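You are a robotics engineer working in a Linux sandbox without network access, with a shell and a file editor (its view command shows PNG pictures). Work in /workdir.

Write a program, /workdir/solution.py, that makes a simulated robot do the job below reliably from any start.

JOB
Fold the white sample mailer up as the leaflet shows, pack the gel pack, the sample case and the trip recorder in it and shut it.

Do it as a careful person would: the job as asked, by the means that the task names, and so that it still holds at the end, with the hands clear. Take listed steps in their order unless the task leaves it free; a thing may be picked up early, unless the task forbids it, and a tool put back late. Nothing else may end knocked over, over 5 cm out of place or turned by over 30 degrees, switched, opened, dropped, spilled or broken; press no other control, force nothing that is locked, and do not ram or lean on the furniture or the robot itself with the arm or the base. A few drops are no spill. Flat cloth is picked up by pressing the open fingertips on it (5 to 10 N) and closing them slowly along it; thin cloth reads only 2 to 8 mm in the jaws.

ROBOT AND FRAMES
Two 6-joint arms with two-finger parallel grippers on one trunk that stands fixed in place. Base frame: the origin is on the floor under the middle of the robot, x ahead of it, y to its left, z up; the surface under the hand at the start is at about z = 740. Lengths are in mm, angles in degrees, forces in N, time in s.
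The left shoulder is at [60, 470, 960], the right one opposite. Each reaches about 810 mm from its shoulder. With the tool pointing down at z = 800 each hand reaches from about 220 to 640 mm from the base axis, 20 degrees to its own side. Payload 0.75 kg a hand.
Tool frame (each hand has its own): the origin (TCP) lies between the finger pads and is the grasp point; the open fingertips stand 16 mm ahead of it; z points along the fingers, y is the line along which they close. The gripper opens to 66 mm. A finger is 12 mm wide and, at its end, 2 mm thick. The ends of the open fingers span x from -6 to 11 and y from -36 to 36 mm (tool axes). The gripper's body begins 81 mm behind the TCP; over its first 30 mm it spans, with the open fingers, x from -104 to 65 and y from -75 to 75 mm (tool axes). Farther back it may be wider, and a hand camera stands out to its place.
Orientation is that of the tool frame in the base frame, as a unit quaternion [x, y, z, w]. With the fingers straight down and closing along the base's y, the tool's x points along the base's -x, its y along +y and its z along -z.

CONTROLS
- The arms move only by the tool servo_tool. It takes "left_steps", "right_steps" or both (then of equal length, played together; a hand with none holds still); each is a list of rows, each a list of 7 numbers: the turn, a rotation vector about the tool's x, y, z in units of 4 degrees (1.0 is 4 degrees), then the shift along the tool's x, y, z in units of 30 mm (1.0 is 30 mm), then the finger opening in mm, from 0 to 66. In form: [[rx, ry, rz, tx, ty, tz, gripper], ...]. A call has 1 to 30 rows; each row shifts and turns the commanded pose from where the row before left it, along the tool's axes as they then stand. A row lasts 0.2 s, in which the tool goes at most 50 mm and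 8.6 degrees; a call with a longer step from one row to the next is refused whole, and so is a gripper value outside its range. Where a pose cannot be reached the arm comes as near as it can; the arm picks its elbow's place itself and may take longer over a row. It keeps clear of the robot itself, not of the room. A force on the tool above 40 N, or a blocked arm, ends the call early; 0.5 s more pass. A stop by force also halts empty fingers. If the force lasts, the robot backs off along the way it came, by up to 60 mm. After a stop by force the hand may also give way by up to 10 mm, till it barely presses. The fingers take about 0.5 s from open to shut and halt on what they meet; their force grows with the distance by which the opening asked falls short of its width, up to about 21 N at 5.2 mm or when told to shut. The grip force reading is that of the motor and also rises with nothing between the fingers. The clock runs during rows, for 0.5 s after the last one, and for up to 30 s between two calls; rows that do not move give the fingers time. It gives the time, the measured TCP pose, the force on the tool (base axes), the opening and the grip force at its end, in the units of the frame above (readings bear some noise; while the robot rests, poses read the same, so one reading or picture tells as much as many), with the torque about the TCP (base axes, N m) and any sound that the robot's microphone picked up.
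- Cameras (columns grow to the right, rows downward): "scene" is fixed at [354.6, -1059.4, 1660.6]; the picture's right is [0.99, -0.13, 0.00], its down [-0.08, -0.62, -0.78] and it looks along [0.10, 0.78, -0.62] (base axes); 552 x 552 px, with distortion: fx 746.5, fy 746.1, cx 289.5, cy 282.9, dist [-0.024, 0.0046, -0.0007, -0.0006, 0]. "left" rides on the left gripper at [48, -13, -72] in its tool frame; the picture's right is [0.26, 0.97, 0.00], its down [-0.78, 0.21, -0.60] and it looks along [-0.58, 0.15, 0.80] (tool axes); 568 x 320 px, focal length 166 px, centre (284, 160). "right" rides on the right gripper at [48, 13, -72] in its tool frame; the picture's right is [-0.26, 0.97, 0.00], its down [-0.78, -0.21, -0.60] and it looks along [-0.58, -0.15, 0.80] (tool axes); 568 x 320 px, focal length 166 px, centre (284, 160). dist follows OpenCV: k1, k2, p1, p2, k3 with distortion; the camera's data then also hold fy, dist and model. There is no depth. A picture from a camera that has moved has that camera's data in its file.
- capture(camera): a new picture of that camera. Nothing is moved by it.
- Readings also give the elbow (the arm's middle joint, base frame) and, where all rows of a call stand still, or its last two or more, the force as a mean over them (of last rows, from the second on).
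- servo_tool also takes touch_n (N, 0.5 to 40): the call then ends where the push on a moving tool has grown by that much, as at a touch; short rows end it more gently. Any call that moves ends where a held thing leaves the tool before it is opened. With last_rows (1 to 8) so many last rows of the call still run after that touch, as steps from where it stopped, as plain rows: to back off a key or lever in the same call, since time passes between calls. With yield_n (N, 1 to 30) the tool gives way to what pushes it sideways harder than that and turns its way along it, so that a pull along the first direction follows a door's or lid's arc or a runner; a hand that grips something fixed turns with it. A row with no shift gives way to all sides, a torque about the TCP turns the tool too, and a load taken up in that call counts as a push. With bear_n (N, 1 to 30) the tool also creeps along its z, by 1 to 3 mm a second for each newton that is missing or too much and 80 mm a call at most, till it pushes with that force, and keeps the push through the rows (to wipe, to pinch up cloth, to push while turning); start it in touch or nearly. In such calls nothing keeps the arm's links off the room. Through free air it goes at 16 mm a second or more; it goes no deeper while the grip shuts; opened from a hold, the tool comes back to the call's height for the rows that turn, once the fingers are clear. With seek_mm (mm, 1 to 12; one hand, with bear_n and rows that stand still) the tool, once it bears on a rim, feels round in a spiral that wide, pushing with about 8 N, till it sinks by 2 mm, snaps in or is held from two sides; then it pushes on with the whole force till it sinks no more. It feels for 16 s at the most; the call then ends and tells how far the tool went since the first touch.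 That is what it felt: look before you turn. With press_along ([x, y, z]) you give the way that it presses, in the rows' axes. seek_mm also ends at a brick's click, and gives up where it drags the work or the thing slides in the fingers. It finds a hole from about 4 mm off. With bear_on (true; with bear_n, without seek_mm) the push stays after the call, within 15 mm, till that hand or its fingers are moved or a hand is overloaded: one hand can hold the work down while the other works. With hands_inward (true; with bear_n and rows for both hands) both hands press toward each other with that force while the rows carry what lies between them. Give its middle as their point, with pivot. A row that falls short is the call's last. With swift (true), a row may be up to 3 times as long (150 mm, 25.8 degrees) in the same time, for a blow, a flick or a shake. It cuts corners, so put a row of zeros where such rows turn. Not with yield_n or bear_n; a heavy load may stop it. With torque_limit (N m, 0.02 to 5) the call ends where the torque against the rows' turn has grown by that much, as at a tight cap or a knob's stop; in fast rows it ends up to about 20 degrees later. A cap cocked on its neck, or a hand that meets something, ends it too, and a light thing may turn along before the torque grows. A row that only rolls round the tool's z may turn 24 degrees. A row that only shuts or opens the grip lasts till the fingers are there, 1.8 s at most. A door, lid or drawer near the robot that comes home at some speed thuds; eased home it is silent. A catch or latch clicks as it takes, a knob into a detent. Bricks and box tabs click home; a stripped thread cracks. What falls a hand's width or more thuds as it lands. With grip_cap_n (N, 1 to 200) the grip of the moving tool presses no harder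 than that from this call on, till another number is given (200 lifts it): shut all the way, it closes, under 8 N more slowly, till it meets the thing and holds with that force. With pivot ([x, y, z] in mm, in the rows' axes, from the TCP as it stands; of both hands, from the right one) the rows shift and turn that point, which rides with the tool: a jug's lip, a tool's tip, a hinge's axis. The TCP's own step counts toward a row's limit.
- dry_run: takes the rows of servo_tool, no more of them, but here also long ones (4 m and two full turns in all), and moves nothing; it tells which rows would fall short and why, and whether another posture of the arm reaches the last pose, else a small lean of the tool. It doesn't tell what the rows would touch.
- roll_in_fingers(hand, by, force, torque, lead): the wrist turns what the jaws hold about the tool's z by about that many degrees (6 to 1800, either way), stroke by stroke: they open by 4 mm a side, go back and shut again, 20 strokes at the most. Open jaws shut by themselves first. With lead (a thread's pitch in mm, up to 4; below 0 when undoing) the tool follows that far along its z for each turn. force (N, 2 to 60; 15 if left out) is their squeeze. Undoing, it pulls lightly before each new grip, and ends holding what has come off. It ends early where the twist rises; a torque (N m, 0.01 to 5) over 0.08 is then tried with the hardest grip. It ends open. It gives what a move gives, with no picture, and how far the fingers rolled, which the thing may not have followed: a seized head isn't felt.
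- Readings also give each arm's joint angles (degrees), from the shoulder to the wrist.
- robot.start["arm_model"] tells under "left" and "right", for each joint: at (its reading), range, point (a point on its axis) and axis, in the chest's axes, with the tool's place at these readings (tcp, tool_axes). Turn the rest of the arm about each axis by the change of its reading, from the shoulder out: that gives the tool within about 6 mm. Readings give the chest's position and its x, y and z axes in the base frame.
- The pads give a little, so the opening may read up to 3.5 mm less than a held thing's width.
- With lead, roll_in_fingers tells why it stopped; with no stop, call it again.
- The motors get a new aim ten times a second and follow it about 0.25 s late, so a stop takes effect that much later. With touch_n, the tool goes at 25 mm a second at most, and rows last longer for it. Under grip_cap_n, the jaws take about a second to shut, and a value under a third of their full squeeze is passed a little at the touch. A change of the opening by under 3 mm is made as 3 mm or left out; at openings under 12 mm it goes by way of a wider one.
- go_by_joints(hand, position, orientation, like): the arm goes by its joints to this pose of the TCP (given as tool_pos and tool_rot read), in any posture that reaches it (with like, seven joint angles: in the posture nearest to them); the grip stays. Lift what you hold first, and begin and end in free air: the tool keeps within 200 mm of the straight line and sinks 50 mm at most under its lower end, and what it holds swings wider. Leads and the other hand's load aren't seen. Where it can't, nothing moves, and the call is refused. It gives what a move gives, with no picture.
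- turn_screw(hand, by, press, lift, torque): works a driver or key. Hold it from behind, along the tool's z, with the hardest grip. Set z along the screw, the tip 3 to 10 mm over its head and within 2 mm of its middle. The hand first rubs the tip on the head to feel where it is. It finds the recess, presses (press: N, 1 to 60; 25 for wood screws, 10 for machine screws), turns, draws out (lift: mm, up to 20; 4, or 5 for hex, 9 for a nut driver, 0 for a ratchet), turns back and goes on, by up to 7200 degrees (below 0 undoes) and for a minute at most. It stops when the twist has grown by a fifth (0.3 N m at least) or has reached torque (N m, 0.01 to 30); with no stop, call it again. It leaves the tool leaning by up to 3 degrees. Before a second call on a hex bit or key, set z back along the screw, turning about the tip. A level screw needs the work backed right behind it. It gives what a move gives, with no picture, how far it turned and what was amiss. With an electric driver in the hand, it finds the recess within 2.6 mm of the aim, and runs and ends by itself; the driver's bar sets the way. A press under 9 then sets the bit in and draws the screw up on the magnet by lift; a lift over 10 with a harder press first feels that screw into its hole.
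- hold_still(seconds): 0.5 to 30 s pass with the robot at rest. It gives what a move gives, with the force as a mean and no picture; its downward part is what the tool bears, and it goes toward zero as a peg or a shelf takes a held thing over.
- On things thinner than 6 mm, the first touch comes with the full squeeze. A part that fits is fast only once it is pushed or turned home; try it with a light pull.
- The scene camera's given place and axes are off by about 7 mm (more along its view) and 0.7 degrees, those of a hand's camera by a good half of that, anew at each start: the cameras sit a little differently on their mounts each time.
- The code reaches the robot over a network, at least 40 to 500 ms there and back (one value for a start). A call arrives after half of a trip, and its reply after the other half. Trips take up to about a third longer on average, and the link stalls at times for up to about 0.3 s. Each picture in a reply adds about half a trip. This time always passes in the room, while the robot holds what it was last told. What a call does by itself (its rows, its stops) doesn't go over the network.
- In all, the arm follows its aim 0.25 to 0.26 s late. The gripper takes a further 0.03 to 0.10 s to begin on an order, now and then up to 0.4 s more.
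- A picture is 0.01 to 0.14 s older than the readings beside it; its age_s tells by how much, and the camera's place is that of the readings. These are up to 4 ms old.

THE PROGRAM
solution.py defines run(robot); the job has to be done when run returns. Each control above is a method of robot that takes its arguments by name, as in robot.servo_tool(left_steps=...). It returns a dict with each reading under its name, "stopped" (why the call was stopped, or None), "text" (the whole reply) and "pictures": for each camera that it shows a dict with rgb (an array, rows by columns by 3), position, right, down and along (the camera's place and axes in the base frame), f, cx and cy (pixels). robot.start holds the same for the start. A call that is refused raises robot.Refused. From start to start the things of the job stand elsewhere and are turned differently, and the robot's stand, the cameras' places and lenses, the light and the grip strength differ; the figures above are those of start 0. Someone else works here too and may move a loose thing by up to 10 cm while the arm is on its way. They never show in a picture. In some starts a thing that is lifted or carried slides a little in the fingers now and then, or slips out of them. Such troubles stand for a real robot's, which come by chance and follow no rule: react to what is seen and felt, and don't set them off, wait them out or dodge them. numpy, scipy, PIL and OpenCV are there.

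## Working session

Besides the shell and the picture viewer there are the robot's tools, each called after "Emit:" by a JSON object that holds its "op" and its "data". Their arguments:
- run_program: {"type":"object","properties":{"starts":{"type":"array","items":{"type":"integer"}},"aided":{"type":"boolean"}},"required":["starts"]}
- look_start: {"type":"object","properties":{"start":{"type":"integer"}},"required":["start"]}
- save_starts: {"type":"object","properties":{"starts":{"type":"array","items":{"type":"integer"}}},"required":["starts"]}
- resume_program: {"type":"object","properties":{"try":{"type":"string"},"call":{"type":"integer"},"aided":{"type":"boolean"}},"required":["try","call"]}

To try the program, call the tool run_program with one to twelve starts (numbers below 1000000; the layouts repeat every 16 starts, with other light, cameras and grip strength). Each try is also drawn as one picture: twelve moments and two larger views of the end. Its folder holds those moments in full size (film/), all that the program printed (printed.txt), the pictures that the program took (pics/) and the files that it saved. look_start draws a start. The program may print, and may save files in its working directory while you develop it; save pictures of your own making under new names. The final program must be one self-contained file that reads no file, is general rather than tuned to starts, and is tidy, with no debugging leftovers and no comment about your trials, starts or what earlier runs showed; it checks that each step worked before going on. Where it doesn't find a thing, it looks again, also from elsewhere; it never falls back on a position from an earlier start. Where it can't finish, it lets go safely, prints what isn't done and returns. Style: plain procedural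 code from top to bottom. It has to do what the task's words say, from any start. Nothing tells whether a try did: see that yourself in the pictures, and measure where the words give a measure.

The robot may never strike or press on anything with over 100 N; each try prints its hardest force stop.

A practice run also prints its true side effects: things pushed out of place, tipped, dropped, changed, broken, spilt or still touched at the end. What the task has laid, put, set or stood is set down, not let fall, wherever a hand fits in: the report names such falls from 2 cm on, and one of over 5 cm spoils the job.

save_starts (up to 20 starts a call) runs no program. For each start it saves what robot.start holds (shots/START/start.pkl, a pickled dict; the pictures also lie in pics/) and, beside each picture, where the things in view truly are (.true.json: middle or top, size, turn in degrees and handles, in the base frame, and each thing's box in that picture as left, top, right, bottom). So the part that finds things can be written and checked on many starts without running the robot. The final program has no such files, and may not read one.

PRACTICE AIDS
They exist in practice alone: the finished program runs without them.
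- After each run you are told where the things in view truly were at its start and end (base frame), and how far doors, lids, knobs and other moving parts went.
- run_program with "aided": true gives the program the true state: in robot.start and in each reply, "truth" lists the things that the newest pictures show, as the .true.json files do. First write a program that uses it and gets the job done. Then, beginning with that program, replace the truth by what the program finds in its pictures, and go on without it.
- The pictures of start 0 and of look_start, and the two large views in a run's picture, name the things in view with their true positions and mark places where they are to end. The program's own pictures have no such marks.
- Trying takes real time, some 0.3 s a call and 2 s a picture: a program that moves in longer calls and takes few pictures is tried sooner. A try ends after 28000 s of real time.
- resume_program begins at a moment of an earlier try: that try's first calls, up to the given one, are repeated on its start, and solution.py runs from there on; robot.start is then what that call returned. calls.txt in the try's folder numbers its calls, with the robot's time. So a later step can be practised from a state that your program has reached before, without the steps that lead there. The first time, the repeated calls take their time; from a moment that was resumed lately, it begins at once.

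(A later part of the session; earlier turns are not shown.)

```bash
cd /workdir && cat src/a_core.py
```

```text
"""Folds the sample mailer, packs it and shuts it.

Lengths are in mm, angles in degrees, forces in N. Poses are 4 x 4 matrices.
The mailer's frame has its origin under the middle of the floor, X along the
front wall and Y toward the lid.
"""
import re

import cv2
import numpy as np
from scipy.optimize import least_squares
from scipy.spatial.transform import Rotation

HANDS = ('left', 'right')
SIDE = {'left': 1, 'right': -1}
OTHER = {'left': 'right', 'right': 'left'}
TABLE = 740.0
EX, EY, EZ = np.eye(3)

S = {}  # what the program knows: the robot, its last reply, the arms, the mailer


class Trouble(Exception):
    """A step can't be finished."""


# ---------------------------------------------------------------- geometry

def sin(deg):
    return np.sin(np.radians(deg))


def cos(deg):
    return np.cos(np.radians(deg))


def wrap(deg, period=360):
    return (deg + period / 2) % period - period / 2


def unit(v):
    return np.array(v, float) / np.linalg.norm(v)


def heading(v):
    return np.degrees(np.arctan2(v[1], v[0]))


def level(deg):
    return np.array([cos(deg), sin(deg), 0.0])


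def turn(axis, deg):
    x, y, z = axis
    k = np.array([[0, -z, y], [z, 0, -x], [-y, x, 0]]) / np.linalg.norm(axis)
    return np.eye(3) + sin(deg) * k + (1 - cos(deg)) * k @ k


def turn_vector(R):
    return np.degrees(Rotation.from_matrix(R).as_rotvec())


def pose(R, p):
    T = np.eye(4)
    T[:3, :3], T[:3, 3] = R, p
    return T


def inverse(T):
    return pose(T[:3, :3].T, -T[:3, :3].T @ T[:3, 3])


def apply(T, points):
    return np.asarray(points, float) @ T[:3, :3].T + T[:3, 3]


def shifted(T, by):
    return pose(T[:3, :3], T[:3, 3] + by)


def twist(x, centre=(0, 0, 0)):
    """A shift x[:3] and a turn x[3:] about centre."""
    R = Rotation.from_rotvec(np.radians(x[3:6])).as_matrix()
    return pose(R, x[:3] + centre - R @ centre)


def difference(A, B):
    """The twist that leads from A to B, in A's axes."""
    D = inverse(A) @ B
    return np.r_[D[:3, 3], turn_vector(D[:3, :3])]


def axes(along, closing):
    """Tool axes with the fingers along one direction, closing along another."""
    z = unit(along)
    y = unit(closing - z * (z @ closing))
    return np.column_stack([np.cross(y, z), y, z])


def placed(R, point, on_tool):
    """The tool pose that puts the tool's point on_tool at point."""
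    return pose(R, np.asarray(point, float) - R @ np.asarray(on_tool, float))


def line(A, B, step=20, angle=5):
    """Poses from A (left out) to B."""
    d = difference(A, B)
    n = int(np.ceil(max(np.linalg.norm(d[:3]) / step, np.linalg.norm(d[3:]) / angle, 1)))
    return [A @ twist(d * (i + 1) / n) for i in range(n)]


# ---------------------------------------------------------------- the mailer's blank

def mirrored(points):
    return [(-x, y) for x, y in reversed(points)]


def both_halves(points):
    return points + mirrored(points)


def blank():
    """For each panel: its parent, a point and the axis of its crease, and its outline."""
    panels = {
        'floor': (None, (0, 0), (1, 0), both_halves([(91.5, -56.6), (91.5, 56.6)])),
        'front wall': ('floor', (0, -56.6), (-1, 0), both_halves([(92, -99.6), (92, -56.6)])),
        'wall top': ('front wall', (0, -99.6), (-1, 0), both_halves([(88.4, -106.6), (88.4, -99.6)])),
        'inner wall': ('wall top', (0, -106.6), (-1, 0), both_halves(
            [(32.5, -146), (35, -149), (66, -149), (68.5, -146), (86, -146), (88.4, -106.6)])),
        'back wall': ('floor', (0, 56.6), (1, 0), both_halves([(92, 56.6), (92, 99.7)])),
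        'lid': ('back wall', (0, 99.7), (1, 0), both_halves([(87, 99.7), (87, 202.7)])),
        'flap': ('lid', (0, 202.7), (1, 0), both_halves([(81.8, 202.7), (71.3, 236.6)]))}
    for s, name, flip in ((1, 'right ', list), (-1, 'left ', mirrored)):
        panels[name + 'side'] = ('floor', (91.5 * s, 0), (0, -s), flip(
            [(91.5, -53.3), (134.6, -53.3), (134.6, 53.3), (91.5, 53.3)]))
        panels[name + 'front ear'] = (name + 'side', (0, -53.3), (-1, 0), flip(
            [(94.5, -53.3), (94.5, -108.4), (123, -108.4), (132.3, -89), (132.5, -53.3)]))
        panels[name + 'back ear'] = (name + 'side', (0, 53.3), (1, 0), flip(
            [(94.5, 53.3), (132.5, 53.3), (132.4, 83), (122.5, 102.5), (94.5, 102.5)]))
        panels[name + 'wing'] = ('lid', (87 * s, 0), (0, -s), flip(
            [(87, 105.3), (95, 107), (101, 111.3), (112.5, 125), (122.2, 143), (122.2, 181), (87, 195.2)]))
    return panels


PANELS = blank()
CREASES = list(PANELS)[1:]
SLOT = [(31.8, -52), (31.8, -47.5), (68.7, -47.5), (68.7, -52)]
CARD = 3.0

# In the order of packing: length, width and height; the place across the mailer's floor;
# the range of hue and the least brightness of its colour; how saturated that may look.
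THINGS = {'gel pack': {'size': (79, 44, 22), 'place': -51, 'colour': (195, 227, 0.2), 'shades': (0.68, 0.55, 0.42, 0.8, 0.3)},
          'sample case': {'size': (78, 44, 24), 'place': 6, 'colour': (120, 176, 0.08), 'shades': (0.45, 0.3, 0.18)},
          'trip recorder': {'size': (68, 32, 18), 'place': 53, 'colour': (32, 80, 0.15), 'shades': (0.4, 0.25, 0.14)}}


# ---------------------------------------------------------------- what has to be estimated

def unknowns():
    """Where each unknown lies in the estimate, and how far off it may be at first."""
    parts = {'mailer': [300, 300, 180], 'scene': [6, 6, 14, 0.6, 0.6, 0.6]}
    for hand in HANDS:
        parts[hand, 'joints'] = [1.2, 0.8, 0.8, 2.5, 2.5, 2.5]
        parts[hand, 'stand'] = [6, 4, 3, 0.4, 0.4, 0.1]
        parts[hand, 'camera'] = [4, 4, 8, 0.3, 0.3, 0.3]
        parts[hand, 'rest'] = [0.7, 0.7, 0.7, 0.15, 0.15, 0.15]
    parts.update({name: [0.1] for name in CREASES})
    ends = np.cumsum([len(v) for v in parts.values()])
    at = {key: np.arange(end - len(v), end) for (key, v), end in zip(parts.items(), ends)}
    return at, np.concatenate(list(parts.values()))


AT, SPREAD = unknowns()


def believe(key, value, spread):
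    """Drops what was known of an unknown and takes a new guess for it."""
    at = AT[key]
    S['x'][at] = value
    S['P'][at, :] = S['P'][:, at] = 0
    S['P'][at, at] = np.square(spread)


def mailer(x=None):
    px, py, yaw = (S['x'] if x is None else x)[AT['mailer']]
    return pose(turn(EZ, yaw), [px, py, TABLE])


def angle_of(panel):
    return S['x'][AT[panel][0]]


def panel_poses(x):
    """What carries each panel from the flat blank to where it stands, in the mailer's frame."""
    poses = {'floor': np.eye(4)}
    for name in CREASES:
        parent, point, axis, _ = PANELS[name]
        R, p = turn([*axis, 0], x[AT[name][0]]), np.array([*point, CARD / 2])
        poses[name] = poses[parent] @ pose(R, p - R @ p)
    return poses


def given_pose(picture):
    R = np.column_stack([picture['right'], picture['down'], picture['along']])
    return pose(Rotation.from_matrix(R).as_matrix(), picture['position'])


# ---------------------------------------------------------------- arms

JOINTS = [0, 1, 3, 4, 5, 6]
LOWEST = np.array([-170, -100, 8, -165, 10, -170])
HIGHEST = np.array([170, 68, 170, 165, 122, 170])
FRICTION = np.array([0.14, 0.68, 0.43, 0.2, 0.22, 0.1])     # degrees of lag
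STIFFNESS = np.array([1350, 4600, 6000, 700, 1850, 400])    # N mm per degree
DROOP = np.array([0, -0.15, 0, 0, 0, 0])
CHEST = np.array([0, 0, 960.0])


def forward(hand, q):
    """The tool's pose by the arm's model, and its change per degree of each joint."""
    model = S[hand]['model']
    R, t, columns = np.eye(3), CHEST, []
    for angle, k in zip(q, JOINTS):
        axis, point = unit(model['axis'][k]), np.array(model['point'][k])
        columns.append((R @ axis, R @ point + t))
        Q = turn(axis, angle - model['at'][k])
        t, R = t + R @ (point - Q @ point), R @ Q
    T = pose(R @ S[hand]['tool axes'], R @ model['tcp'] + t)
    a, p = np.array(columns).transpose(1, 0, 2)
    return T, np.vstack([np.radians(np.cross(a, T[:3, 3] - p).T), a.T])


def shoulder(hand):
    return CHEST + S[hand]['model']['point'][1]


def backward(hand, T, q):
    """Joint angles near q for a pose by the model, and how far they miss it."""
    q, weight = np.array(q, float), np.array([1, 1, 1, 3.5, 3.5, 3.5])
    for _ in range(30):
        C, J = forward(hand, q)
        miss = weight * np.r_[T[:3, 3] - C[:3, 3], turn_vector(T[:3, :3] @ C[:3, :3].T)]
        if np.linalg.norm(miss) < 0.02:
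            break
        J = J * weight[:, None]
        step = np.linalg.solve(J.T @ J + 1e-3 * np.eye(6), J.T @ miss)
        q += step * min(1, 25 / np.abs(step).max())
    return q, np.linalg.norm(miss)


def true_pose(hand, q, x=None):
    """Where the tool truly is at these joint readings, by the estimate x."""
    x = S['x'] if x is None else x
    return (twist(x[AT[hand, 'stand']], shoulder(hand)) @ forward(hand, q + x[AT[hand, 'joints']])[0]
            @ twist(x[AT[hand, 'rest']]))


def joints_for(hand, T, near):
    """The joint readings at which the tool truly is at T, or None."""
    stand, offsets, rest = (S['x'][AT[hand, part]] for part in ('stand', 'joints', 'rest'))
    q, miss = backward(hand, inverse(twist(stand, shoulder(hand))) @ T @ inverse(twist(rest)), near + offsets)
    q = q - offsets
    return q if miss < 0.5 and np.all(q > LOWEST) and np.all(q < HIGHEST) else None


def posture_for(hand, T):
    """Joint readings for T with the elbow up and the wrist bent down, or None."""
    wrist = T[:3, 3] - 200 * T[:3, 2] - shoulder(hand)
    if np.linalg.norm(wrist) > 604:
        return None
    for roll in (0, 120, -120):
        seed = np.array([-SIDE[hand] * heading(wrist), 20, 80, 0, 70, roll])
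        q = joints_for(hand, T, seed)
        if q is not None:
            return q
    return None


def read_pose(hand):
    reply = S['reply']
    return pose(Rotation.from_quat(reply[hand + '_tool_rot']).as_matrix(), reply[hand + '_tool_pos'])


def read_joints(hand):
    return backward(hand, read_pose(hand), np.array(S['reply'][hand + '_joint angles'])[JOINTS])[0]


def where(hand, on_tool=None):
    """The tool's pose as it stands, or the place of a point of it."""
    T = true_pose(hand, read_joints(hand))
    return T if on_tool is None else apply(T, on_tool)


def aim(hand):
    """The pose that the hand was last sent to."""
    return true_pose(hand, S[hand]['q'])


def begin(robot):
    S.update(robot=robot, reply=robot.start, things={}, room=600, clicks=0, hold=0, x=np.zeros(len(SPREAD)), P=np.diag(SPREAD ** 2))
    for hand in HANDS:
        model = robot.start['arm_model'][hand]
        S[hand] = {'model': model, 'gap': 66.0, 'force': np.zeros(3), 'trips': 0, 'taken': None,
                   'tool axes': Rotation.from_matrix(np.array(model['tool_axes']).T).as_matrix()}
        S[hand].update(command=read_pose(hand), q=read_joints(hand),
                       mount=inverse(read_pose(hand)) @ given_pose(robot.start['pictures'][hand]))


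def listen(reply):
    """Counts the clicks of the mailer's tabs."""
    S['clicks'] += str(reply.get('heard')).count('click')
    return reply


def give(hand, q, force):
    """How far the joints give when the fingertips press with that force."""
    return np.degrees(forward(hand, q)[1][:3].T @ force) / STIFFNESS


def drive(plans, rest=2, lead=1):
    """Plays, for each hand, a list of (joint readings, force to press with, finger gap).

    The joints are soft, so each command leads by what friction and that force
    take. Returns False if the robot stopped the move.
    """
    commands = {}
    count = max(len(plan) for plan in plans.values()) + rest
    for hand, plan in plans.items():
        arm, sense, commands[hand] = S[hand], np.zeros(6), []
        for i in range(count):
            q, force, gap = plan[min(i, len(plan) - 1)]
            push, before = give(hand, q, force), give(hand, arm['q'], arm['force'])
            sense = np.clip(sense + (q + push - arm['q'] - before) / 0.08, -1, 1) * (i < count - 1 or rest == 0)
            commands[hand].append((forward(hand, q + lead * FRICTION * sense + DROOP + push)[0], gap))
            arm.update(q=q, force=force, gap=gap)
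    return play(commands)


def play(commands):
    """Sends the hands through their lists of (commanded pose, finger gap)."""
    rows, source = {hand: [] for hand in commands}, []
    for i, aims in enumerate(zip(*commands.values())):
        parts = max(len(line(S[hand]['command'], T, 48, 8.4)) for hand, (T, _) in zip(commands, aims))
        source += [i] * parts
        for hand, (T, gap) in zip(commands, aims):
            for left in range(parts, 0, -1):
                d = difference(S[hand]['command'], T) / left
                rows[hand].append([*map(float, np.r_[d[3:] / 4, d[:3] / 30]), float(gap)])
                S[hand]['command'] = S[hand]['command'] @ twist(d)
    for i in range(0, len(source), 30):
        S['reply'] = listen(S['robot'].servo_tool(**{hand + '_steps': r[i:i + 30] for hand, r in rows.items()}))
        if S['reply']['stopped']:
            for hand in HANDS:
                S[hand].update(command=read_pose(hand), trips=0)
            slip = re.search(r'row (\d+).*left the tool', S['reply']['stopped'])
            if slip:
                done = source[min(i + int(slip[1]), len(source)) - 1]
                return play({hand: aims[done + 1:] or aims[-1:] for hand, aims in commands.items()})
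            for hand in HANDS:
                S[hand].update(q=read_joints(hand), force=np.zeros(3))
            return False
    return True


def take_bearings(hand):
    """At rest in free air, corrects the tally of the commands by where the arm has got to."""
    arm = S[hand]
    arm['trips'] += 1
    miss = difference(forward(hand, arm['q'])[0], read_pose(hand))
    if np.linalg.norm(miss[:3]) > 8: dbg('   miss', hand, miss)  #D
    arm['command'] = arm['command'] @ twist(miss * max(1 / arm['trips'], 0.4, 1 - 6 / np.linalg.norm(miss[:3])))


def plan_for(hand, poses, force=(0, 0, 0), gap=None):
    """A plan through the poses; force and gap are one value or one for each pose."""
    forces = np.broadcast_to(np.array(force, float), (len(poses), 3))
    gaps = np.broadcast_to(S[hand]['gap'] if gap is None else gap, len(poses))
    q, plan = S[hand]['q'], []
    for T, f, g in zip(poses, forces, gaps):
        q = joints_for(hand, T, q)
        if q is None:
            raise Trouble(f'the {hand} hand does not reach {T[:3, 3].round()}')
        plan.append((q, f, g))
    return plan


def follow(hand, poses, force=(0, 0, 0), gap=None, rest=2):
    return drive({hand: plan_for(hand, poses, force, gap)}, rest)


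def move(hand, T, force=(0, 0, 0), gap=None, step=20, rest=2):
    return follow(hand, line(aim(hand), T, step), force, gap, rest)


def travel(goals, gaps=None):
    """Swings one hand or both through free air, joint by joint, to their goal poses."""
    plans = {}
    for hand, T in goals.items():
        q0, q1 = S[hand]['q'], posture_for(hand, T)
        if q1 is None:
            raise Trouble(f'the {hand} hand does not reach {T[:3, 3].round()}')
        gap = (gaps or {}).get(hand, S[hand]['gap'])
        marks = [true_pose(hand, q) for q in np.linspace(q0, q1, 6)]
        size = np.sum([np.abs(np.linalg.norm(difference(A, B).reshape(2, 3), axis=1))
                       for A, B in zip(marks, marks[1:])], axis=0)
        n = int(max(size[0] / 30, size[1] / 5.5)) + 2
        plans[hand] = []
        for share in (1 - cos(np.linspace(0, 180, n + 1)[1:])) / 2:
            q = q0 + (q1 - q0) * share
            C = true_pose(hand, q)
            sag = marks[0][2, 3] + (T[2, 3] - marks[0][2, 3]) * share - C[2, 3]
            raised = joints_for(hand, shifted(C, sag * EZ), q) if sag > 1 else None
            plans[hand].append((q if raised is None else raised, np.zeros(3), gap))
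    if not drive(plans):
        raise Trouble('an arm met something on its way')
    for hand in goals:
        take_bearings(hand)
```

```bash
cd /workdir && sed -n 1,520p src/c_steps.py
```

```text
# ---------------------------------------------------------------- looking

TIP = np.array([4, 0, 16.0])        # between the fingertips, in the tool's frame
MIDDLE = np.array([0, 44, 0.0])     # of the flat blank


def pointing(hand, target, distance, tilt, swing=0, roll=0):
    """A pose that points at target, leaning away from the hand's own shoulder."""
    way = heading(target - shoulder(hand)) + SIDE[hand] * swing
    along = level(way) * sin(tilt) - EZ * cos(tilt)
    return pose(axes(along, level(way + 90)) @ turn(EZ, SIDE[hand] * roll), target - along * distance)


def viewing(hand, target, distance, tilt=30, swing=0):
    """A pose that points at target: with about that tilt, and as the arm's reach allows."""
    least = np.interp(np.linalg.norm((target - shoulder(hand))[:2]), [480, 700], [0, 30])
    most = np.degrees(np.arcsin(np.clip((target[0] - 250) / distance, 0.1, 0.7)))
    poses = [pointing(hand, target, distance, max(min(tilt, most), least) + more, swing) for more in (0, -10, 10, -20, 20)]
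    return next((T for T in poses if posture_for(hand, T) is not None), aim(hand))


def park(*hands):
    goals = {hand: pointing(hand, np.array([400, SIDE[hand] * 250, TABLE]), 200, 25, -10, -90) for hand in hands}
    goals = {hand: T for hand, T in goals.items() if np.linalg.norm(difference(aim(hand), T)) > 10}
    if goals:
        travel(goals, {hand: 66 for hand in goals})


def unsettle(mm, degrees):
    """Allows for the mailer having shifted by so much."""
    at = AT['mailer']
    S['P'][at, at] += np.square([mm, mm, degrees])


def calibrate():
    """Finds the blank, and learns from pictures of it where the hands truly are."""
    pictures = S['robot'].start['pictures']
    for hand in HANDS:
        find_fingers(view_of(hand, pictures[hand]))
    believe('mailer', [400, 0, 0], SPREAD[AT['mailer']])
    found = locate(view_of('scene', pictures['scene']), (210, 180))
    park(*HANDS)
    if not (found or locate(take('scene'), (210, 180))):
        survey('left')
        park('left')
    for hand in HANDS:
        area = (45, 8)
        for nearer, *stance in ((0, 220, 25, 0, 0), (60, 130, 10, 0, -70), (50, 120, 45, -40, -90), (60, 120, 20, 20, 60)):
            middle = apply(mailer(), MIDDLE)
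            T = pointing(hand, middle + nearer * level(heading(shoulder(hand) - middle)), *stance)
            if posture_for(hand, T) is not None:
                travel({hand: T})
                view = take(hand)
                if locate(view, area, least=0.55) or locate_afresh(view):
                    area = None
        park(hand)


def locate_afresh(view, panels=()):
    """Finds the mailer in a view wherever it may have got to."""
    known = S['P'].copy()
    unsettle(100, 40)
    if locate(view, (110, 32), panels, 0.55) or locate(view, (180, 180), panels, 0.45):
        return True
    S['P'] = known
    return False


def survey(hand, *panels, target=MIDDLE, distance=200, tilt=30):
    """Looks where the mailer lies and how these of its panels stand, from elsewhere if need be."""
    unsettle(3, 1.5)
    for stance in ((distance, tilt, 0), (distance + 40, 35, -25), (distance + 60, 20, 20)):
        travel({hand: viewing(hand, apply(mailer(), target), *stance)}, {hand: 66})
        view = take(hand)
        if locate(view, None, panels, 0.6) or locate_afresh(view, panels):
            return
    if not locate_afresh(take('scene'), panels):
        raise Trouble('the mailer is not to be seen')


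# ---------------------------------------------------------------- holding and sliding the mailer

def pressing(hand, point):
    """The pose in which the shut fingertips touch point, leaning toward their own shoulder."""
    tilt = np.interp(np.linalg.norm((point - shoulder(hand))[:2]), [400, 520, 600, 670, 720], [12, 25, 30, 34, 45])
    R = pointing(hand, point, 0, tilt, -10, -90)[:3, :3]
    return placed(R, point, TIP + 2 * np.sign(-R[2, 1]) * EY)


def press_down(goals, newtons):
    """Brings the shut fingertips over their goals, sets them down and presses."""
    travel({hand: shifted(T, 70 * EZ) for hand, T in goals.items()}, {hand: 0 for hand in goals})
    heights, forces = [52, 34, 18, 8, 4, 1, 0, 0, 0], newtons * np.array([0, 0, 0, 0, 0, 0.1, 0.4, 0.7, 1])
    drive({hand: plan_for(hand, [shifted(T, z * EZ) for z in heights], np.outer(-forces, EZ))
           for hand, T in goals.items()})


def let_up(*hands, by=80):
    """Eases off what the hands press with and lifts them straight up."""
    heights = np.r_[0, 0, 3, np.arange(10, by, 20), by]
    drive({hand: plan_for(hand, [shifted(where(hand), z * EZ) for z in heights],
                          np.outer(np.arange(len(heights)) == 0, S[hand]['force'] / 2)) for hand in hands})


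def dragging(hand, track, newtons):
    """Plans the way of fingertips that press on something and draw it along a track."""
    pull = [newtons / 2 * unit(b - a) for a, b in zip(track, track[1:])] + [np.zeros(3)]
    return plan_for(hand, [pressing(hand, p) for p in [*track[1:], track[-1]]], np.array(pull) - newtons * EZ)


def slide_stroke(shift, swing):
    """With a fingertip of each hand on the flat blank, shifts its middle and turns it about that.

    The fingers slip a little, least of all on the small outer panels, so they press there and go farther.
    """
    B, near = mailer(), np.clip(S['room'] - 375, 266, 320)
    shares = np.linspace(0, 1, int(np.linalg.norm(shift) / 10 + abs(swing) / 3.5) + 3)
    places = [placed(turn(EZ, 1.3 * swing * k) @ B[:3, :3], apply(B, MIDDLE) + 1.1 * shift * k, MIDDLE) for k in shares]
    spots = [(s * x, y, CARD) for s in (1, -1) for x, y in ((112, -80), (113, 0), (112, 78), (104, 160), (45, 219), (50, -126))]

    def awkward(hand, track):
        return np.max(np.maximum(np.linalg.norm((track - shoulder(hand))[:, :2], axis=1), 480)
                      + 4 * np.maximum(near - track[:, 0], 0))

    ways = [np.array([apply(P, spot) for P in places]) for spot in spots]
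    tracks = min(({'left': a, 'right': b} for a in ways for b in ways if np.min((a - b)[:, 1]) > 130),
                 key=lambda pair: sum(awkward(*item) ** 4 for item in pair.items()))
    press_down({hand: pressing(hand, track[0]) for hand, track in tracks.items()}, 6)
    drive({hand: dragging(hand, track, 6) for hand, track in tracks.items()})
    dbg('stroke', shift, round(swing), [apply(inverse(B), t[0])[:2] for t in tracks.values()], [t[[0, -1], :2].ravel() for t in tracks.values()], tbox())  #D
    let_up(*HANDS, by=70)
    moved = placed(turn(EZ, swing) @ B[:3, :3], apply(B, MIDDLE) + shift, MIDDLE)
    believe('mailer', [*moved[:2, 3], heading(moved[:3, 0])], [30, 30, 15])


def way_to(goal):
    """The shift of the mailer's middle and the turn that bring it to goal."""
    return apply(goal, MIDDLE) - apply(mailer(), MIDDLE), wrap(heading(goal[:3, 0]) - heading(mailer()[:3, 0]))


def lay_blank(goal):
    """Slides and turns the flat blank until it lies at goal."""
    for _ in range(12):
        survey('left')
        shift, swing = way_to(goal)
        if np.linalg.norm(shift) < 10 and abs(swing) < 5:
            return
        park(*HANDS)
        shift -= 18 * EX * (abs(swing) > 52 and S['room'] < 680)
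        slide_stroke(shift, 0 if np.linalg.norm(shift) > 70 else swing / np.ceil(abs(swing) / 52 + 0.01))
        park('right')
    raise Trouble('the blank does not slide to where it can be folded')


# ---------------------------------------------------------------- one hand holds, the other works

def hold(hand, spot):
    """Presses the mailer to the table at this spot of it."""
    S['hold'] = 20
    press_down({hand: pressing(hand, apply(mailer(), [*spot, CARD]))}, S['hold'])
    sh(hand, TIP, 'hold')  #D


def hold_and_look(hand, spot, target, *panels):
    """The other hand holds the mailer at spot; this one looks at target, where it is going to work."""
    other = OTHER[hand]
    for _ in range(3):
        park(*HANDS)
        hold(other, spot)
        survey(hand, *panels, target=target, distance=135)
        if np.linalg.norm(where(other, TIP) - apply(mailer(), [*spot, CARD])) < 12:
            return
        let_up(other)
    raise Trouble('the mailer does not keep still')


def wait(seconds):
    S['reply'] = listen(S['robot'].hold_still(seconds=seconds))


def braced(hand, plan, rest=2, lead=1, share=0.8):
    """Plays one hand's plan while the other one bears against it."""
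    other = OTHER[hand]
    forces = [-share * force * [1, 1, 0] - S['hold'] * EZ for _, force, _ in plan]
    return drive({hand: plan, other: [(S[other]['q'], force, S[other]['gap']) for force in forces]}, rest, lead)


def work(hand, poses, forces=(0, 0, 0), gap=None, rest=2):
    return braced(hand, plan_for(hand, poses, forces, gap), rest)


# ---------------------------------------------------------------- folding a lying panel

SPREAD_GAP = 28
CREASE_TORQUE = 260     # N mm


def crease_frame(panel, along=0):
    """A frame on the panel's crease, so far along it: x points out over the flat panel, z up. And the panel's width."""
    _, point, axis, outline = PANELS[panel]
    if panel == 'front wall':
        outline = [p for p in PANELS['inner wall'][3] if abs(p[0]) > 68]
    out = np.array([-axis[1], axis[0], 0.0])
    origin = np.array([*point, CARD / 2]) + along * np.abs([*axis, 0])
    width = max((np.array([*p, 0]) - origin) @ out for p in outline)
    return mailer() @ pose(np.column_stack([out, np.cross(EZ, out), EZ]), origin), width


def folding(hand, C, u, z, lean, gap=SPREAD_GAP):
    """The pose in which the lower fingertip's inner edge lies u out from the crease and z over it."""
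    R = C[:3, :3] @ axes([-cos(lean), 0, -sin(lean)], SIDE[hand] * np.array([sin(lean), 0, -cos(lean)]))
    return placed(R, apply(C, [u, 0, z]), lower_tip(R, gap))


def lower_tip(R, gap=SPREAD_GAP):
    return TIP - np.sign(R[2, 1]) * gap / 2 * EY


def touch_edge(hand, C, width, under, push, lean):
    """Sets the fingertip on the table and swings it, by the waist alone, against the panel's edge."""
    out, T = C[:3, 0], folding(hand, C, width - under, -1.5, lean)
    q = plan_for(hand, line(aim(hand), T))[-1][0]
    sweep = forward(hand, q)[1][:3, 0]
    sweep, waist = sweep / (sweep @ -out), np.eye(6)[0] / (sweep @ -out)
    landing = true_pose(hand, q - waist * (under + 3.5))
    way = line(aim(hand), shifted(landing, 16 * EZ)) + [shifted(landing, z * EZ) for z in (9, 4, 1, 0, 0, 0)]
    work(hand, way, np.outer([0] * (len(way) - 1) + [-2], EZ), SPREAD_GAP)
    u, _, z = apply(inverse(C), where(hand, lower_tip(T)))
    q, short = joints_for(hand, shifted(landing, max(z + 1.5, 0) * EZ), S[hand]['q']), u - width + under
    plan = [(q + waist * short * a, 6 * b * unit(sweep) - EZ, SPREAD_GAP) for a, b in ((0.5, 0), (1, 0.3), (1, 1))]
    plan += [(q + waist * short, -out * push * b - 0.3 * push * EZ, SPREAD_GAP) for b in (0.6, 0.8, 1)]
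    braced(hand, plan, rest=0, lead=0)
    sh(hand, lower_tip(T), 'push', C)  #D


def break_crease(hand, C, width, angle):
    """Swings the panel's edge up by friction, so that a finger fits under it afterward. Returns whether it held."""
    out, lift = C[:3, 0], CREASE_TORQUE / width
    push = max(1.5 * lift + 1, 7)
    touch_edge(hand, C, width, 1, push, 74)
    up, on = EZ * cos(angle / 2) - out * sin(angle / 2), lower_tip(aim(hand))
    start, force = where(hand, on), lift * up - push * (out * cos(angle / 2) + EZ * sin(angle / 2))
    rise = short = width * sin(angle)
    for _ in range(4):
        shares = np.linspace(0, 1, int(short / width * 15) + 2)
        work(hand, [shifted(aim(hand), short * k * up) for k in shares],
             [S[hand]['force'] + min(2 * k, 1) * (force - S[hand]['force']) for k in shares], rest=0)
        sh(hand, on, 'lift', C)  #D
        short = rise - (where(hand, on) - start) @ up
        held = S['reply'][hand + '_grip_force'] > 1.2
        if short < 0.08 * width or not held:
            break
    T = where(hand)
    work(hand, [shifted(T, d * out - z * up) for d, z in ((0, 0), (0, 4), (5, 4), (10, 4), (16, 4))],
         np.outer([0.6, 0.2, 0, 0, 0], force))
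    return held


def fold_over(hand, C, width, start, end):
    """Gets the fingertip under the panel's edge and carries the panel over its crease."""
    out = C[:3, 0]
    angles = np.r_[2, 6, np.linspace(11, end, int(end / 7.5))]
    radii = width - np.interp(angles + start, [0, 40], [4, 9])
    torques = CREASE_TORQUE * np.clip((angles + 20 - start) / 32, 0, 1) * np.interp(angles, [end - 40, end], [0.75, 0.5])
    poses = [folding(hand, C, r * cos(a) + 1.5 * sin(a), r * sin(a) - 1.5 * cos(a), 50) for a, r in zip(angles, radii)]
    forces = np.array([torque / r * (EZ * cos(a) - out * sin(a))
                       - np.interp(a + 3 * start, [10, 50], [160 / width, 0]) * (out * cos(a) + EZ * sin(a))
                       for a, r, torque in zip(angles, radii, torques)])
    if start < 15:
        touch_edge(hand, C, width, 4, 7, 50)
    else:
        work(hand, line(aim(hand), folding(hand, C, width + 8, 4, 50), 12))
    for part in (slice(0, 7), slice(7, None)):
        work(hand, poses[part], forces[part], rest=0)
        sh(hand, lower_tip(poses[0]), 'arc%d' % angles[part][-1], C)  #D
    force = forces[-1]
    for _ in range(5):
        u, _, z = apply(inverse(C), where(hand, lower_tip(poses[0])))
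        short = np.radians(wrap(end - heading([u, z]))) * radii[-1] - 2.8
        if short < 0.7 or np.linalg.norm(force) > 20:
            break
        force = force + min(short, 4) * unit(force)
        work(hand, poses[-1:], force, rest=0)
        sh(hand, lower_tip(poses[0]), 'more%.1f' % short, C)  #D
    wait(6)
    sh(hand, lower_tip(poses[0]), 'held', C)  #D
    low = level(end / 2 - 8)[:2]
    back = [T for T, a in zip(poses, angles) if a > end / 2 - 8][::-2]
    spots = low * (width - 9), low * (width + 2), low * (width + 15), low * (width + 15) + 20
    back += [folding(hand, C, *spot, 50) for spot in spots]
    work(hand, poses[-1:] + back, np.outer(np.arange(len(back) + 1) == 0, force / 2))
    sh(hand, tag='off')  #D


def fold_panel(hand, panel, along, spot, end, rest, least):
    """Bends a lying panel as far as end, so that it springs back to about rest and no less than least.

    The other hand holds the mailer at spot, and still does so afterward.
    """
    crease = apply(inverse(mailer()) @ crease_frame(panel, along)[0], [0, 0, 0])
    ears = [name for name in CREASES if PANELS[name][0] == panel and name.endswith('ear')]
    hold_and_look(hand, spot, crease, *([panel] if angle_of(panel) > 5 else []))
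    loose = False
    for _ in range(8):
        (C, width), start = crease_frame(panel, along), angle_of(panel)
        if start > least:
            break
        travel({hand: folding(hand, C, width + 10, 70, 74)}, {hand: SPREAD_GAP})
        if start < 10 and not loose:
            loose = break_crease(hand, C, width, 25 if width < 60 else 38)
            believe(panel, 10, 20)
        else:
            fold_over(hand, C, width, start, end)
            believe(panel, rest, 30)
            for ear in ears:
                believe(ear, -18, 12)
            loose, end = False, end + 3 * (start > least - 20)
        if rest > 70:
            survey(hand, panel, *ears, target=crease, distance=135)
        else:
            survey(hand, panel, target=crease + 45 * unit(crease), distance=150, tilt=5)
    if angle_of(panel) <= least:
        raise Trouble(f'the {panel} does not stay folded')


# ---------------------------------------------------------------- folding an ear

def strain(hand, poses):
    """How far the wrist rolls from its middle on the way through the poses."""
    q, worst = posture_for(hand, poses[0]), 0
    for T in poses:
        q = None if q is None else joints_for(hand, T, q)
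        worst = max(worst, 999 if q is None else abs(q[5]))
    return worst


def twist_ear(hand, ear, end):
    """Takes the ear of a standing side from above and turns it inward: as far as end, or part way if the wrist runs out."""
    side, (_, y), _, outline = PANELS[ear]
    T = mailer() @ panel_poses(S['x'])[side]
    s, e = np.sign(PANELS[side][1][0]), np.sign(y)
    hinge, ahead, inward, up = apply(T, [s * (91.5 + 23), y, CARD / 2]), e * T[:3, 1], T[:3, 2], s * T[:3, 0]
    radius, start = max(abs(p[1] - y) for p in outline) - 11, angle_of(ear)

    def sweep(first, last, sign):
        ways = [ahead * cos(a) + inward * sin(a) for a in np.linspace(first, last, int(abs(last - first) / 7.5) + 2)]
        return [placed(axes(-up, sign * np.cross(up, way)), hinge + radius * way, TIP) for way in ways]

    for end in (end, 60):
        roll, sign = min((strain(hand, sweep(start, end, sign)), sign) for sign in (1, -1))
        dbg('ear roll', start, end, roll)  #D
        if roll < 168:
            break
    there, back = sweep(start, end, sign), sweep(end, 0.56 * end, sign)
    travel({hand: shifted(there[0], 50 * up)}, {hand: 28})
    work(hand, line(aim(hand), there[0], 12))
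    work(hand, there[:1], gap=0)
    sh(hand, TIP, 'gripped %.1f' % S['reply'][hand + '_finger_gap'])  #D
    work(hand, there[1:])
    wait(6)
    sh(hand, TIP, 'ear')  #D
    work(hand, back)
    work(hand, [shifted(back[-1], z * up) for z in (0, 0, 0, 10, 30, 50)], gap=20)
    sh(hand, TIP, 'off')  #D
    believe(ear, 0.56 * end, 30)


def fold_ear(hand, ear, spot):
    side, (_, y), _, _ = PANELS[ear]
    target, end = [PANELS[side][1][0], y, 0], 146
    hold_and_look(hand, spot, target, ear)
    for _ in range(4):
        twist_ear(hand, ear, end)
        survey(hand, ear, target=target, distance=135)
        if angle_of(ear) > 68:
            return let_up(OTHER[hand])
        end += 8 * (angle_of(ear) > 40)
    raise Trouble(f'the {ear} does not stay folded')


# ---------------------------------------------------------------- moving the half-folded mailer

def carry_by_side(hand, side, goal):
    """Takes a standing side from above, and sets the mailer down at goal."""
    s, T = np.sign(PANELS[side][1][0]), panel_poses(S['x'])[side]
    up, B, (shift, swing) = s * T[:3, 0], mailer(), way_to(goal)
    shares = np.linspace(0, 1, int(max(abs(swing) / 5, np.linalg.norm(shift) / 12, 2)) + 1)
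    places = [placed(turn(EZ, swing * k) @ B[:3, :3], apply(B, MIDDLE) + shift * k, MIDDLE) for k in shares]
    grips = [placed(axes(-up, sign * T[:3, 2]), apply(T, [s * (91.5 + 15), 10, CARD / 2]), TIP) for sign in (1, -1)]
    grip = min(grips, key=lambda G: strain(hand, [P @ G for P in places]))
    travel({hand: shifted(B @ grip, 55 * B[:3, :3] @ up)}, {hand: 28})
    move(hand, B @ grip, step=12)
    follow(hand, [B @ grip], gap=0)
    sh(hand, TIP, 'grip')  #D
    follow(hand, [shifted(P @ grip, 2 * EZ) for P in places] + [goal @ grip])
    sh(hand, TIP, 'carried')  #D
    moved = where(hand) @ inverse(grip)
    follow(hand, [shifted(goal @ grip, z * goal[:3, :3] @ up) for z in (0, 0, 0, 10, 30, 55, 80)], gap=24)
    believe('mailer', [*moved[:2, 3], heading(moved[:3, 0])], [6, 6, 4])


def bring_to(goal):
    """Carries the mailer by its left side until it lies at goal."""
    park('right')
    for _ in range(4):
        survey('left')
        shift, swing = way_to(goal)
        if np.linalg.norm(shift) < 11 and abs(swing) < 4:
            return
        carry_by_side('left', 'left side', goal)
    raise Trouble('the mailer does not get to where it can be folded')


# ---------------------------------------------------------------- rolling the front wall

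FRONT = ('front wall', 'wall top', 'inner wall')


def between(keys, step):
    """Rows that lead through the keys in even steps."""
    keys = np.array(keys, float)
    marks = np.r_[0, np.cumsum(np.maximum(np.abs(np.diff(keys, axis=0)).sum(1) / step, 1))]
    return np.array([np.interp(np.linspace(0, marks[-1], int(marks[-1]) + 1), marks, column) for column in keys.T]).T


def on_inner_wall(front, top, inner):
    """A spot on the inner wall's outside, near its edge: so far out from the front wall's crease and so far over it."""
    angle = front + top + inner
    return (43 * level(front) + 7 * level(front + top) + 27.4 * level(angle) + 2.5 * level(angle - 90))[:2]


def rolling(hand, C, spot, lean, gap):
    """The pose in which the far finger's tip is at spot, out from a crease and over it."""
    R = folding(hand, C, 0, 0, lean)[:3, :3]
    return placed(R, apply(C, [spot[0], 0, spot[1]]), TIP - np.sign(R[:, 1] @ C[:3, 0]) * (gap / 2 + 1) * EY)


def curl_front(hand, C):
    """Raises the front wall against the sides and lays the inner wall over the ears."""
    poses, forces, gaps = [], [], []
    for front, top, inner in between([[25, 1, 1], [88, 7, 3], [90, 14, 12], [90, 88, 10]], 7):
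        angle, push = front + top + inner, np.interp(front + top, [40, 95, 104], [0, 3.3, 8])
        gaps.append(np.interp(angle, [55, 100, 165, 188], [0, 56, 56, 44]))
        poses.append(rolling(hand, C, on_inner_wall(front, top, inner), 54, gaps[-1]))
        forces.append(push * (cos(angle) * EZ - sin(angle) * C[:3, 0]))
    travel({hand: shifted(poses[0], 35 * C[:3, 0] + 50 * EZ)}, {hand: 0})
    work(hand, line(aim(hand), shifted(poses[0], 30 * C[:3, 0] + 10 * EZ)))
    work(hand, line(aim(hand), poses[0], 8))
    for i in range(0, len(poses), 4):
        work(hand, poses[i:i + 4], forces[i:i + 4], gaps[i:i + 4], rest=0)
        sh(hand, TIP, 'curl')  #D
        if where(hand)[2, 3] > aim(hand)[2, 3] + 8:
            raise Trouble('the front wall does not curl over')


def turn_inner_wall_down(hand, C):
    """The far finger turns the inner wall down while the near one backs the front wall."""
    poses, forces, gaps = [], [], []
    for front, top, inner, lean in between([[90, 88, 10, 54], [90, 90, 10, 98], [90, 90, 52, 98]], 7):
        spot = on_inner_wall(front, top, inner)
        gaps.append(np.interp(lean, [60, 90], [44, np.interp(inner, [28, 45], [7, 2.5]) - spot[0]]))
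        poses.append(rolling(hand, C, spot, lean, gaps[-1]))
        forces.append(3 * cos(front + top + inner) * EZ)
    for i in range(0, len(poses), 7):
        follow(hand, poses[i:i + 7], forces[i:i + 7], gaps[i:i + 7])
        sh(hand, TIP, 'tuck %.1f' % S['reply'][hand + '_finger_gap'])  #D


def squeeze_inner_wall(hand, C):
    """Pinches the inner wall against the front wall. Returns whether the two came together."""
    for _ in range(4):
        follow(hand, [rolling(hand, C, (-24, z), 98, 25) for z in (20, 18, 16)], -8 * EZ, 25)
        sh(hand, TIP, 'press %.1f' % S['reply'][hand + '_finger_gap'])  #D
        follow(hand, [rolling(hand, C, (-24, 11), 98, 25)] * 2)
        follow(hand, [rolling(hand, C, (1 - gap, 11), 98, gap) for gap in (22, 19, 16, 12, 12)], gap=[20, 15, 8, 0, 0])
        sh(hand, TIP, 'pinch %.1f' % S['reply'][hand + '_finger_gap'])  #D
        if S['reply'][hand + '_finger_gap'] < 12:
            break
        follow(hand, [rolling(hand, C, (-24, 22), 98, 25)] * 3, gap=25)
    for lean, down in ((94, 0), (90, 0), (95, 8), (100, 8)):
        follow(hand, line(aim(hand), rolling(hand, C, (-9, 13), lean, 10), 5, 2), -down * EZ)
        sh(hand, TIP, 'rock%d %.1f' % (lean, S['reply'][hand + '_finger_gap']))  #D
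    together = S['reply'][hand + '_finger_gap'] < 12
    for gap in (9, 12, 15, 20, 30):
        follow(hand, [aim(hand)] * 3, -0.7 * max(20 - gap, 0) * EZ, gap)
    follow(hand, [shifted(aim(hand), z * EZ) for z in (10, 30, 50, 70)])
    sh(hand, TIP, 'off')  #D
    return together


def press_tabs_home(hand):
    """Presses on the rolled wall until both tabs have clicked into their slots."""
    for along in (0, 45, -45):
        T = rolling(hand, crease_frame('front wall', along)[0], (-7, 45), 90, 0)
        press_down({hand: T}, 10)
        follow(hand, [T] * 4, np.outer([-15, -20, -25, -25], EZ))
        sh(hand, TIP, 'tabs')  #D
        let_up(hand)
        if S['clicks'] >= 2:
            return


def roll_front(hand):
    other = OTHER[hand]
    fold_panel(hand, 'front wall', 0, (0, 30), 86, 42, 30)
    mark('front')  #D
    C = crease_frame('front wall')[0]
    curl_front(hand, C)
    out_of_box = ((0, 0), (0, 0), (5, 0), (20, 10), (40, 25), (60, 50), (70, 80))
    follow(other, [shifted(where(other), z * EZ - d * C[:3, 0]) for z, d in out_of_box])
    hold(other, (0, 120))
    turn_inner_wall_down(hand, C)
    mark('down')  #D
    squeeze_inner_wall(hand, C)
    for panel in FRONT:
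        believe(panel, 88, 4)
    for panel in CREASES:
        if panel.endswith(('side', 'front ear')):
```

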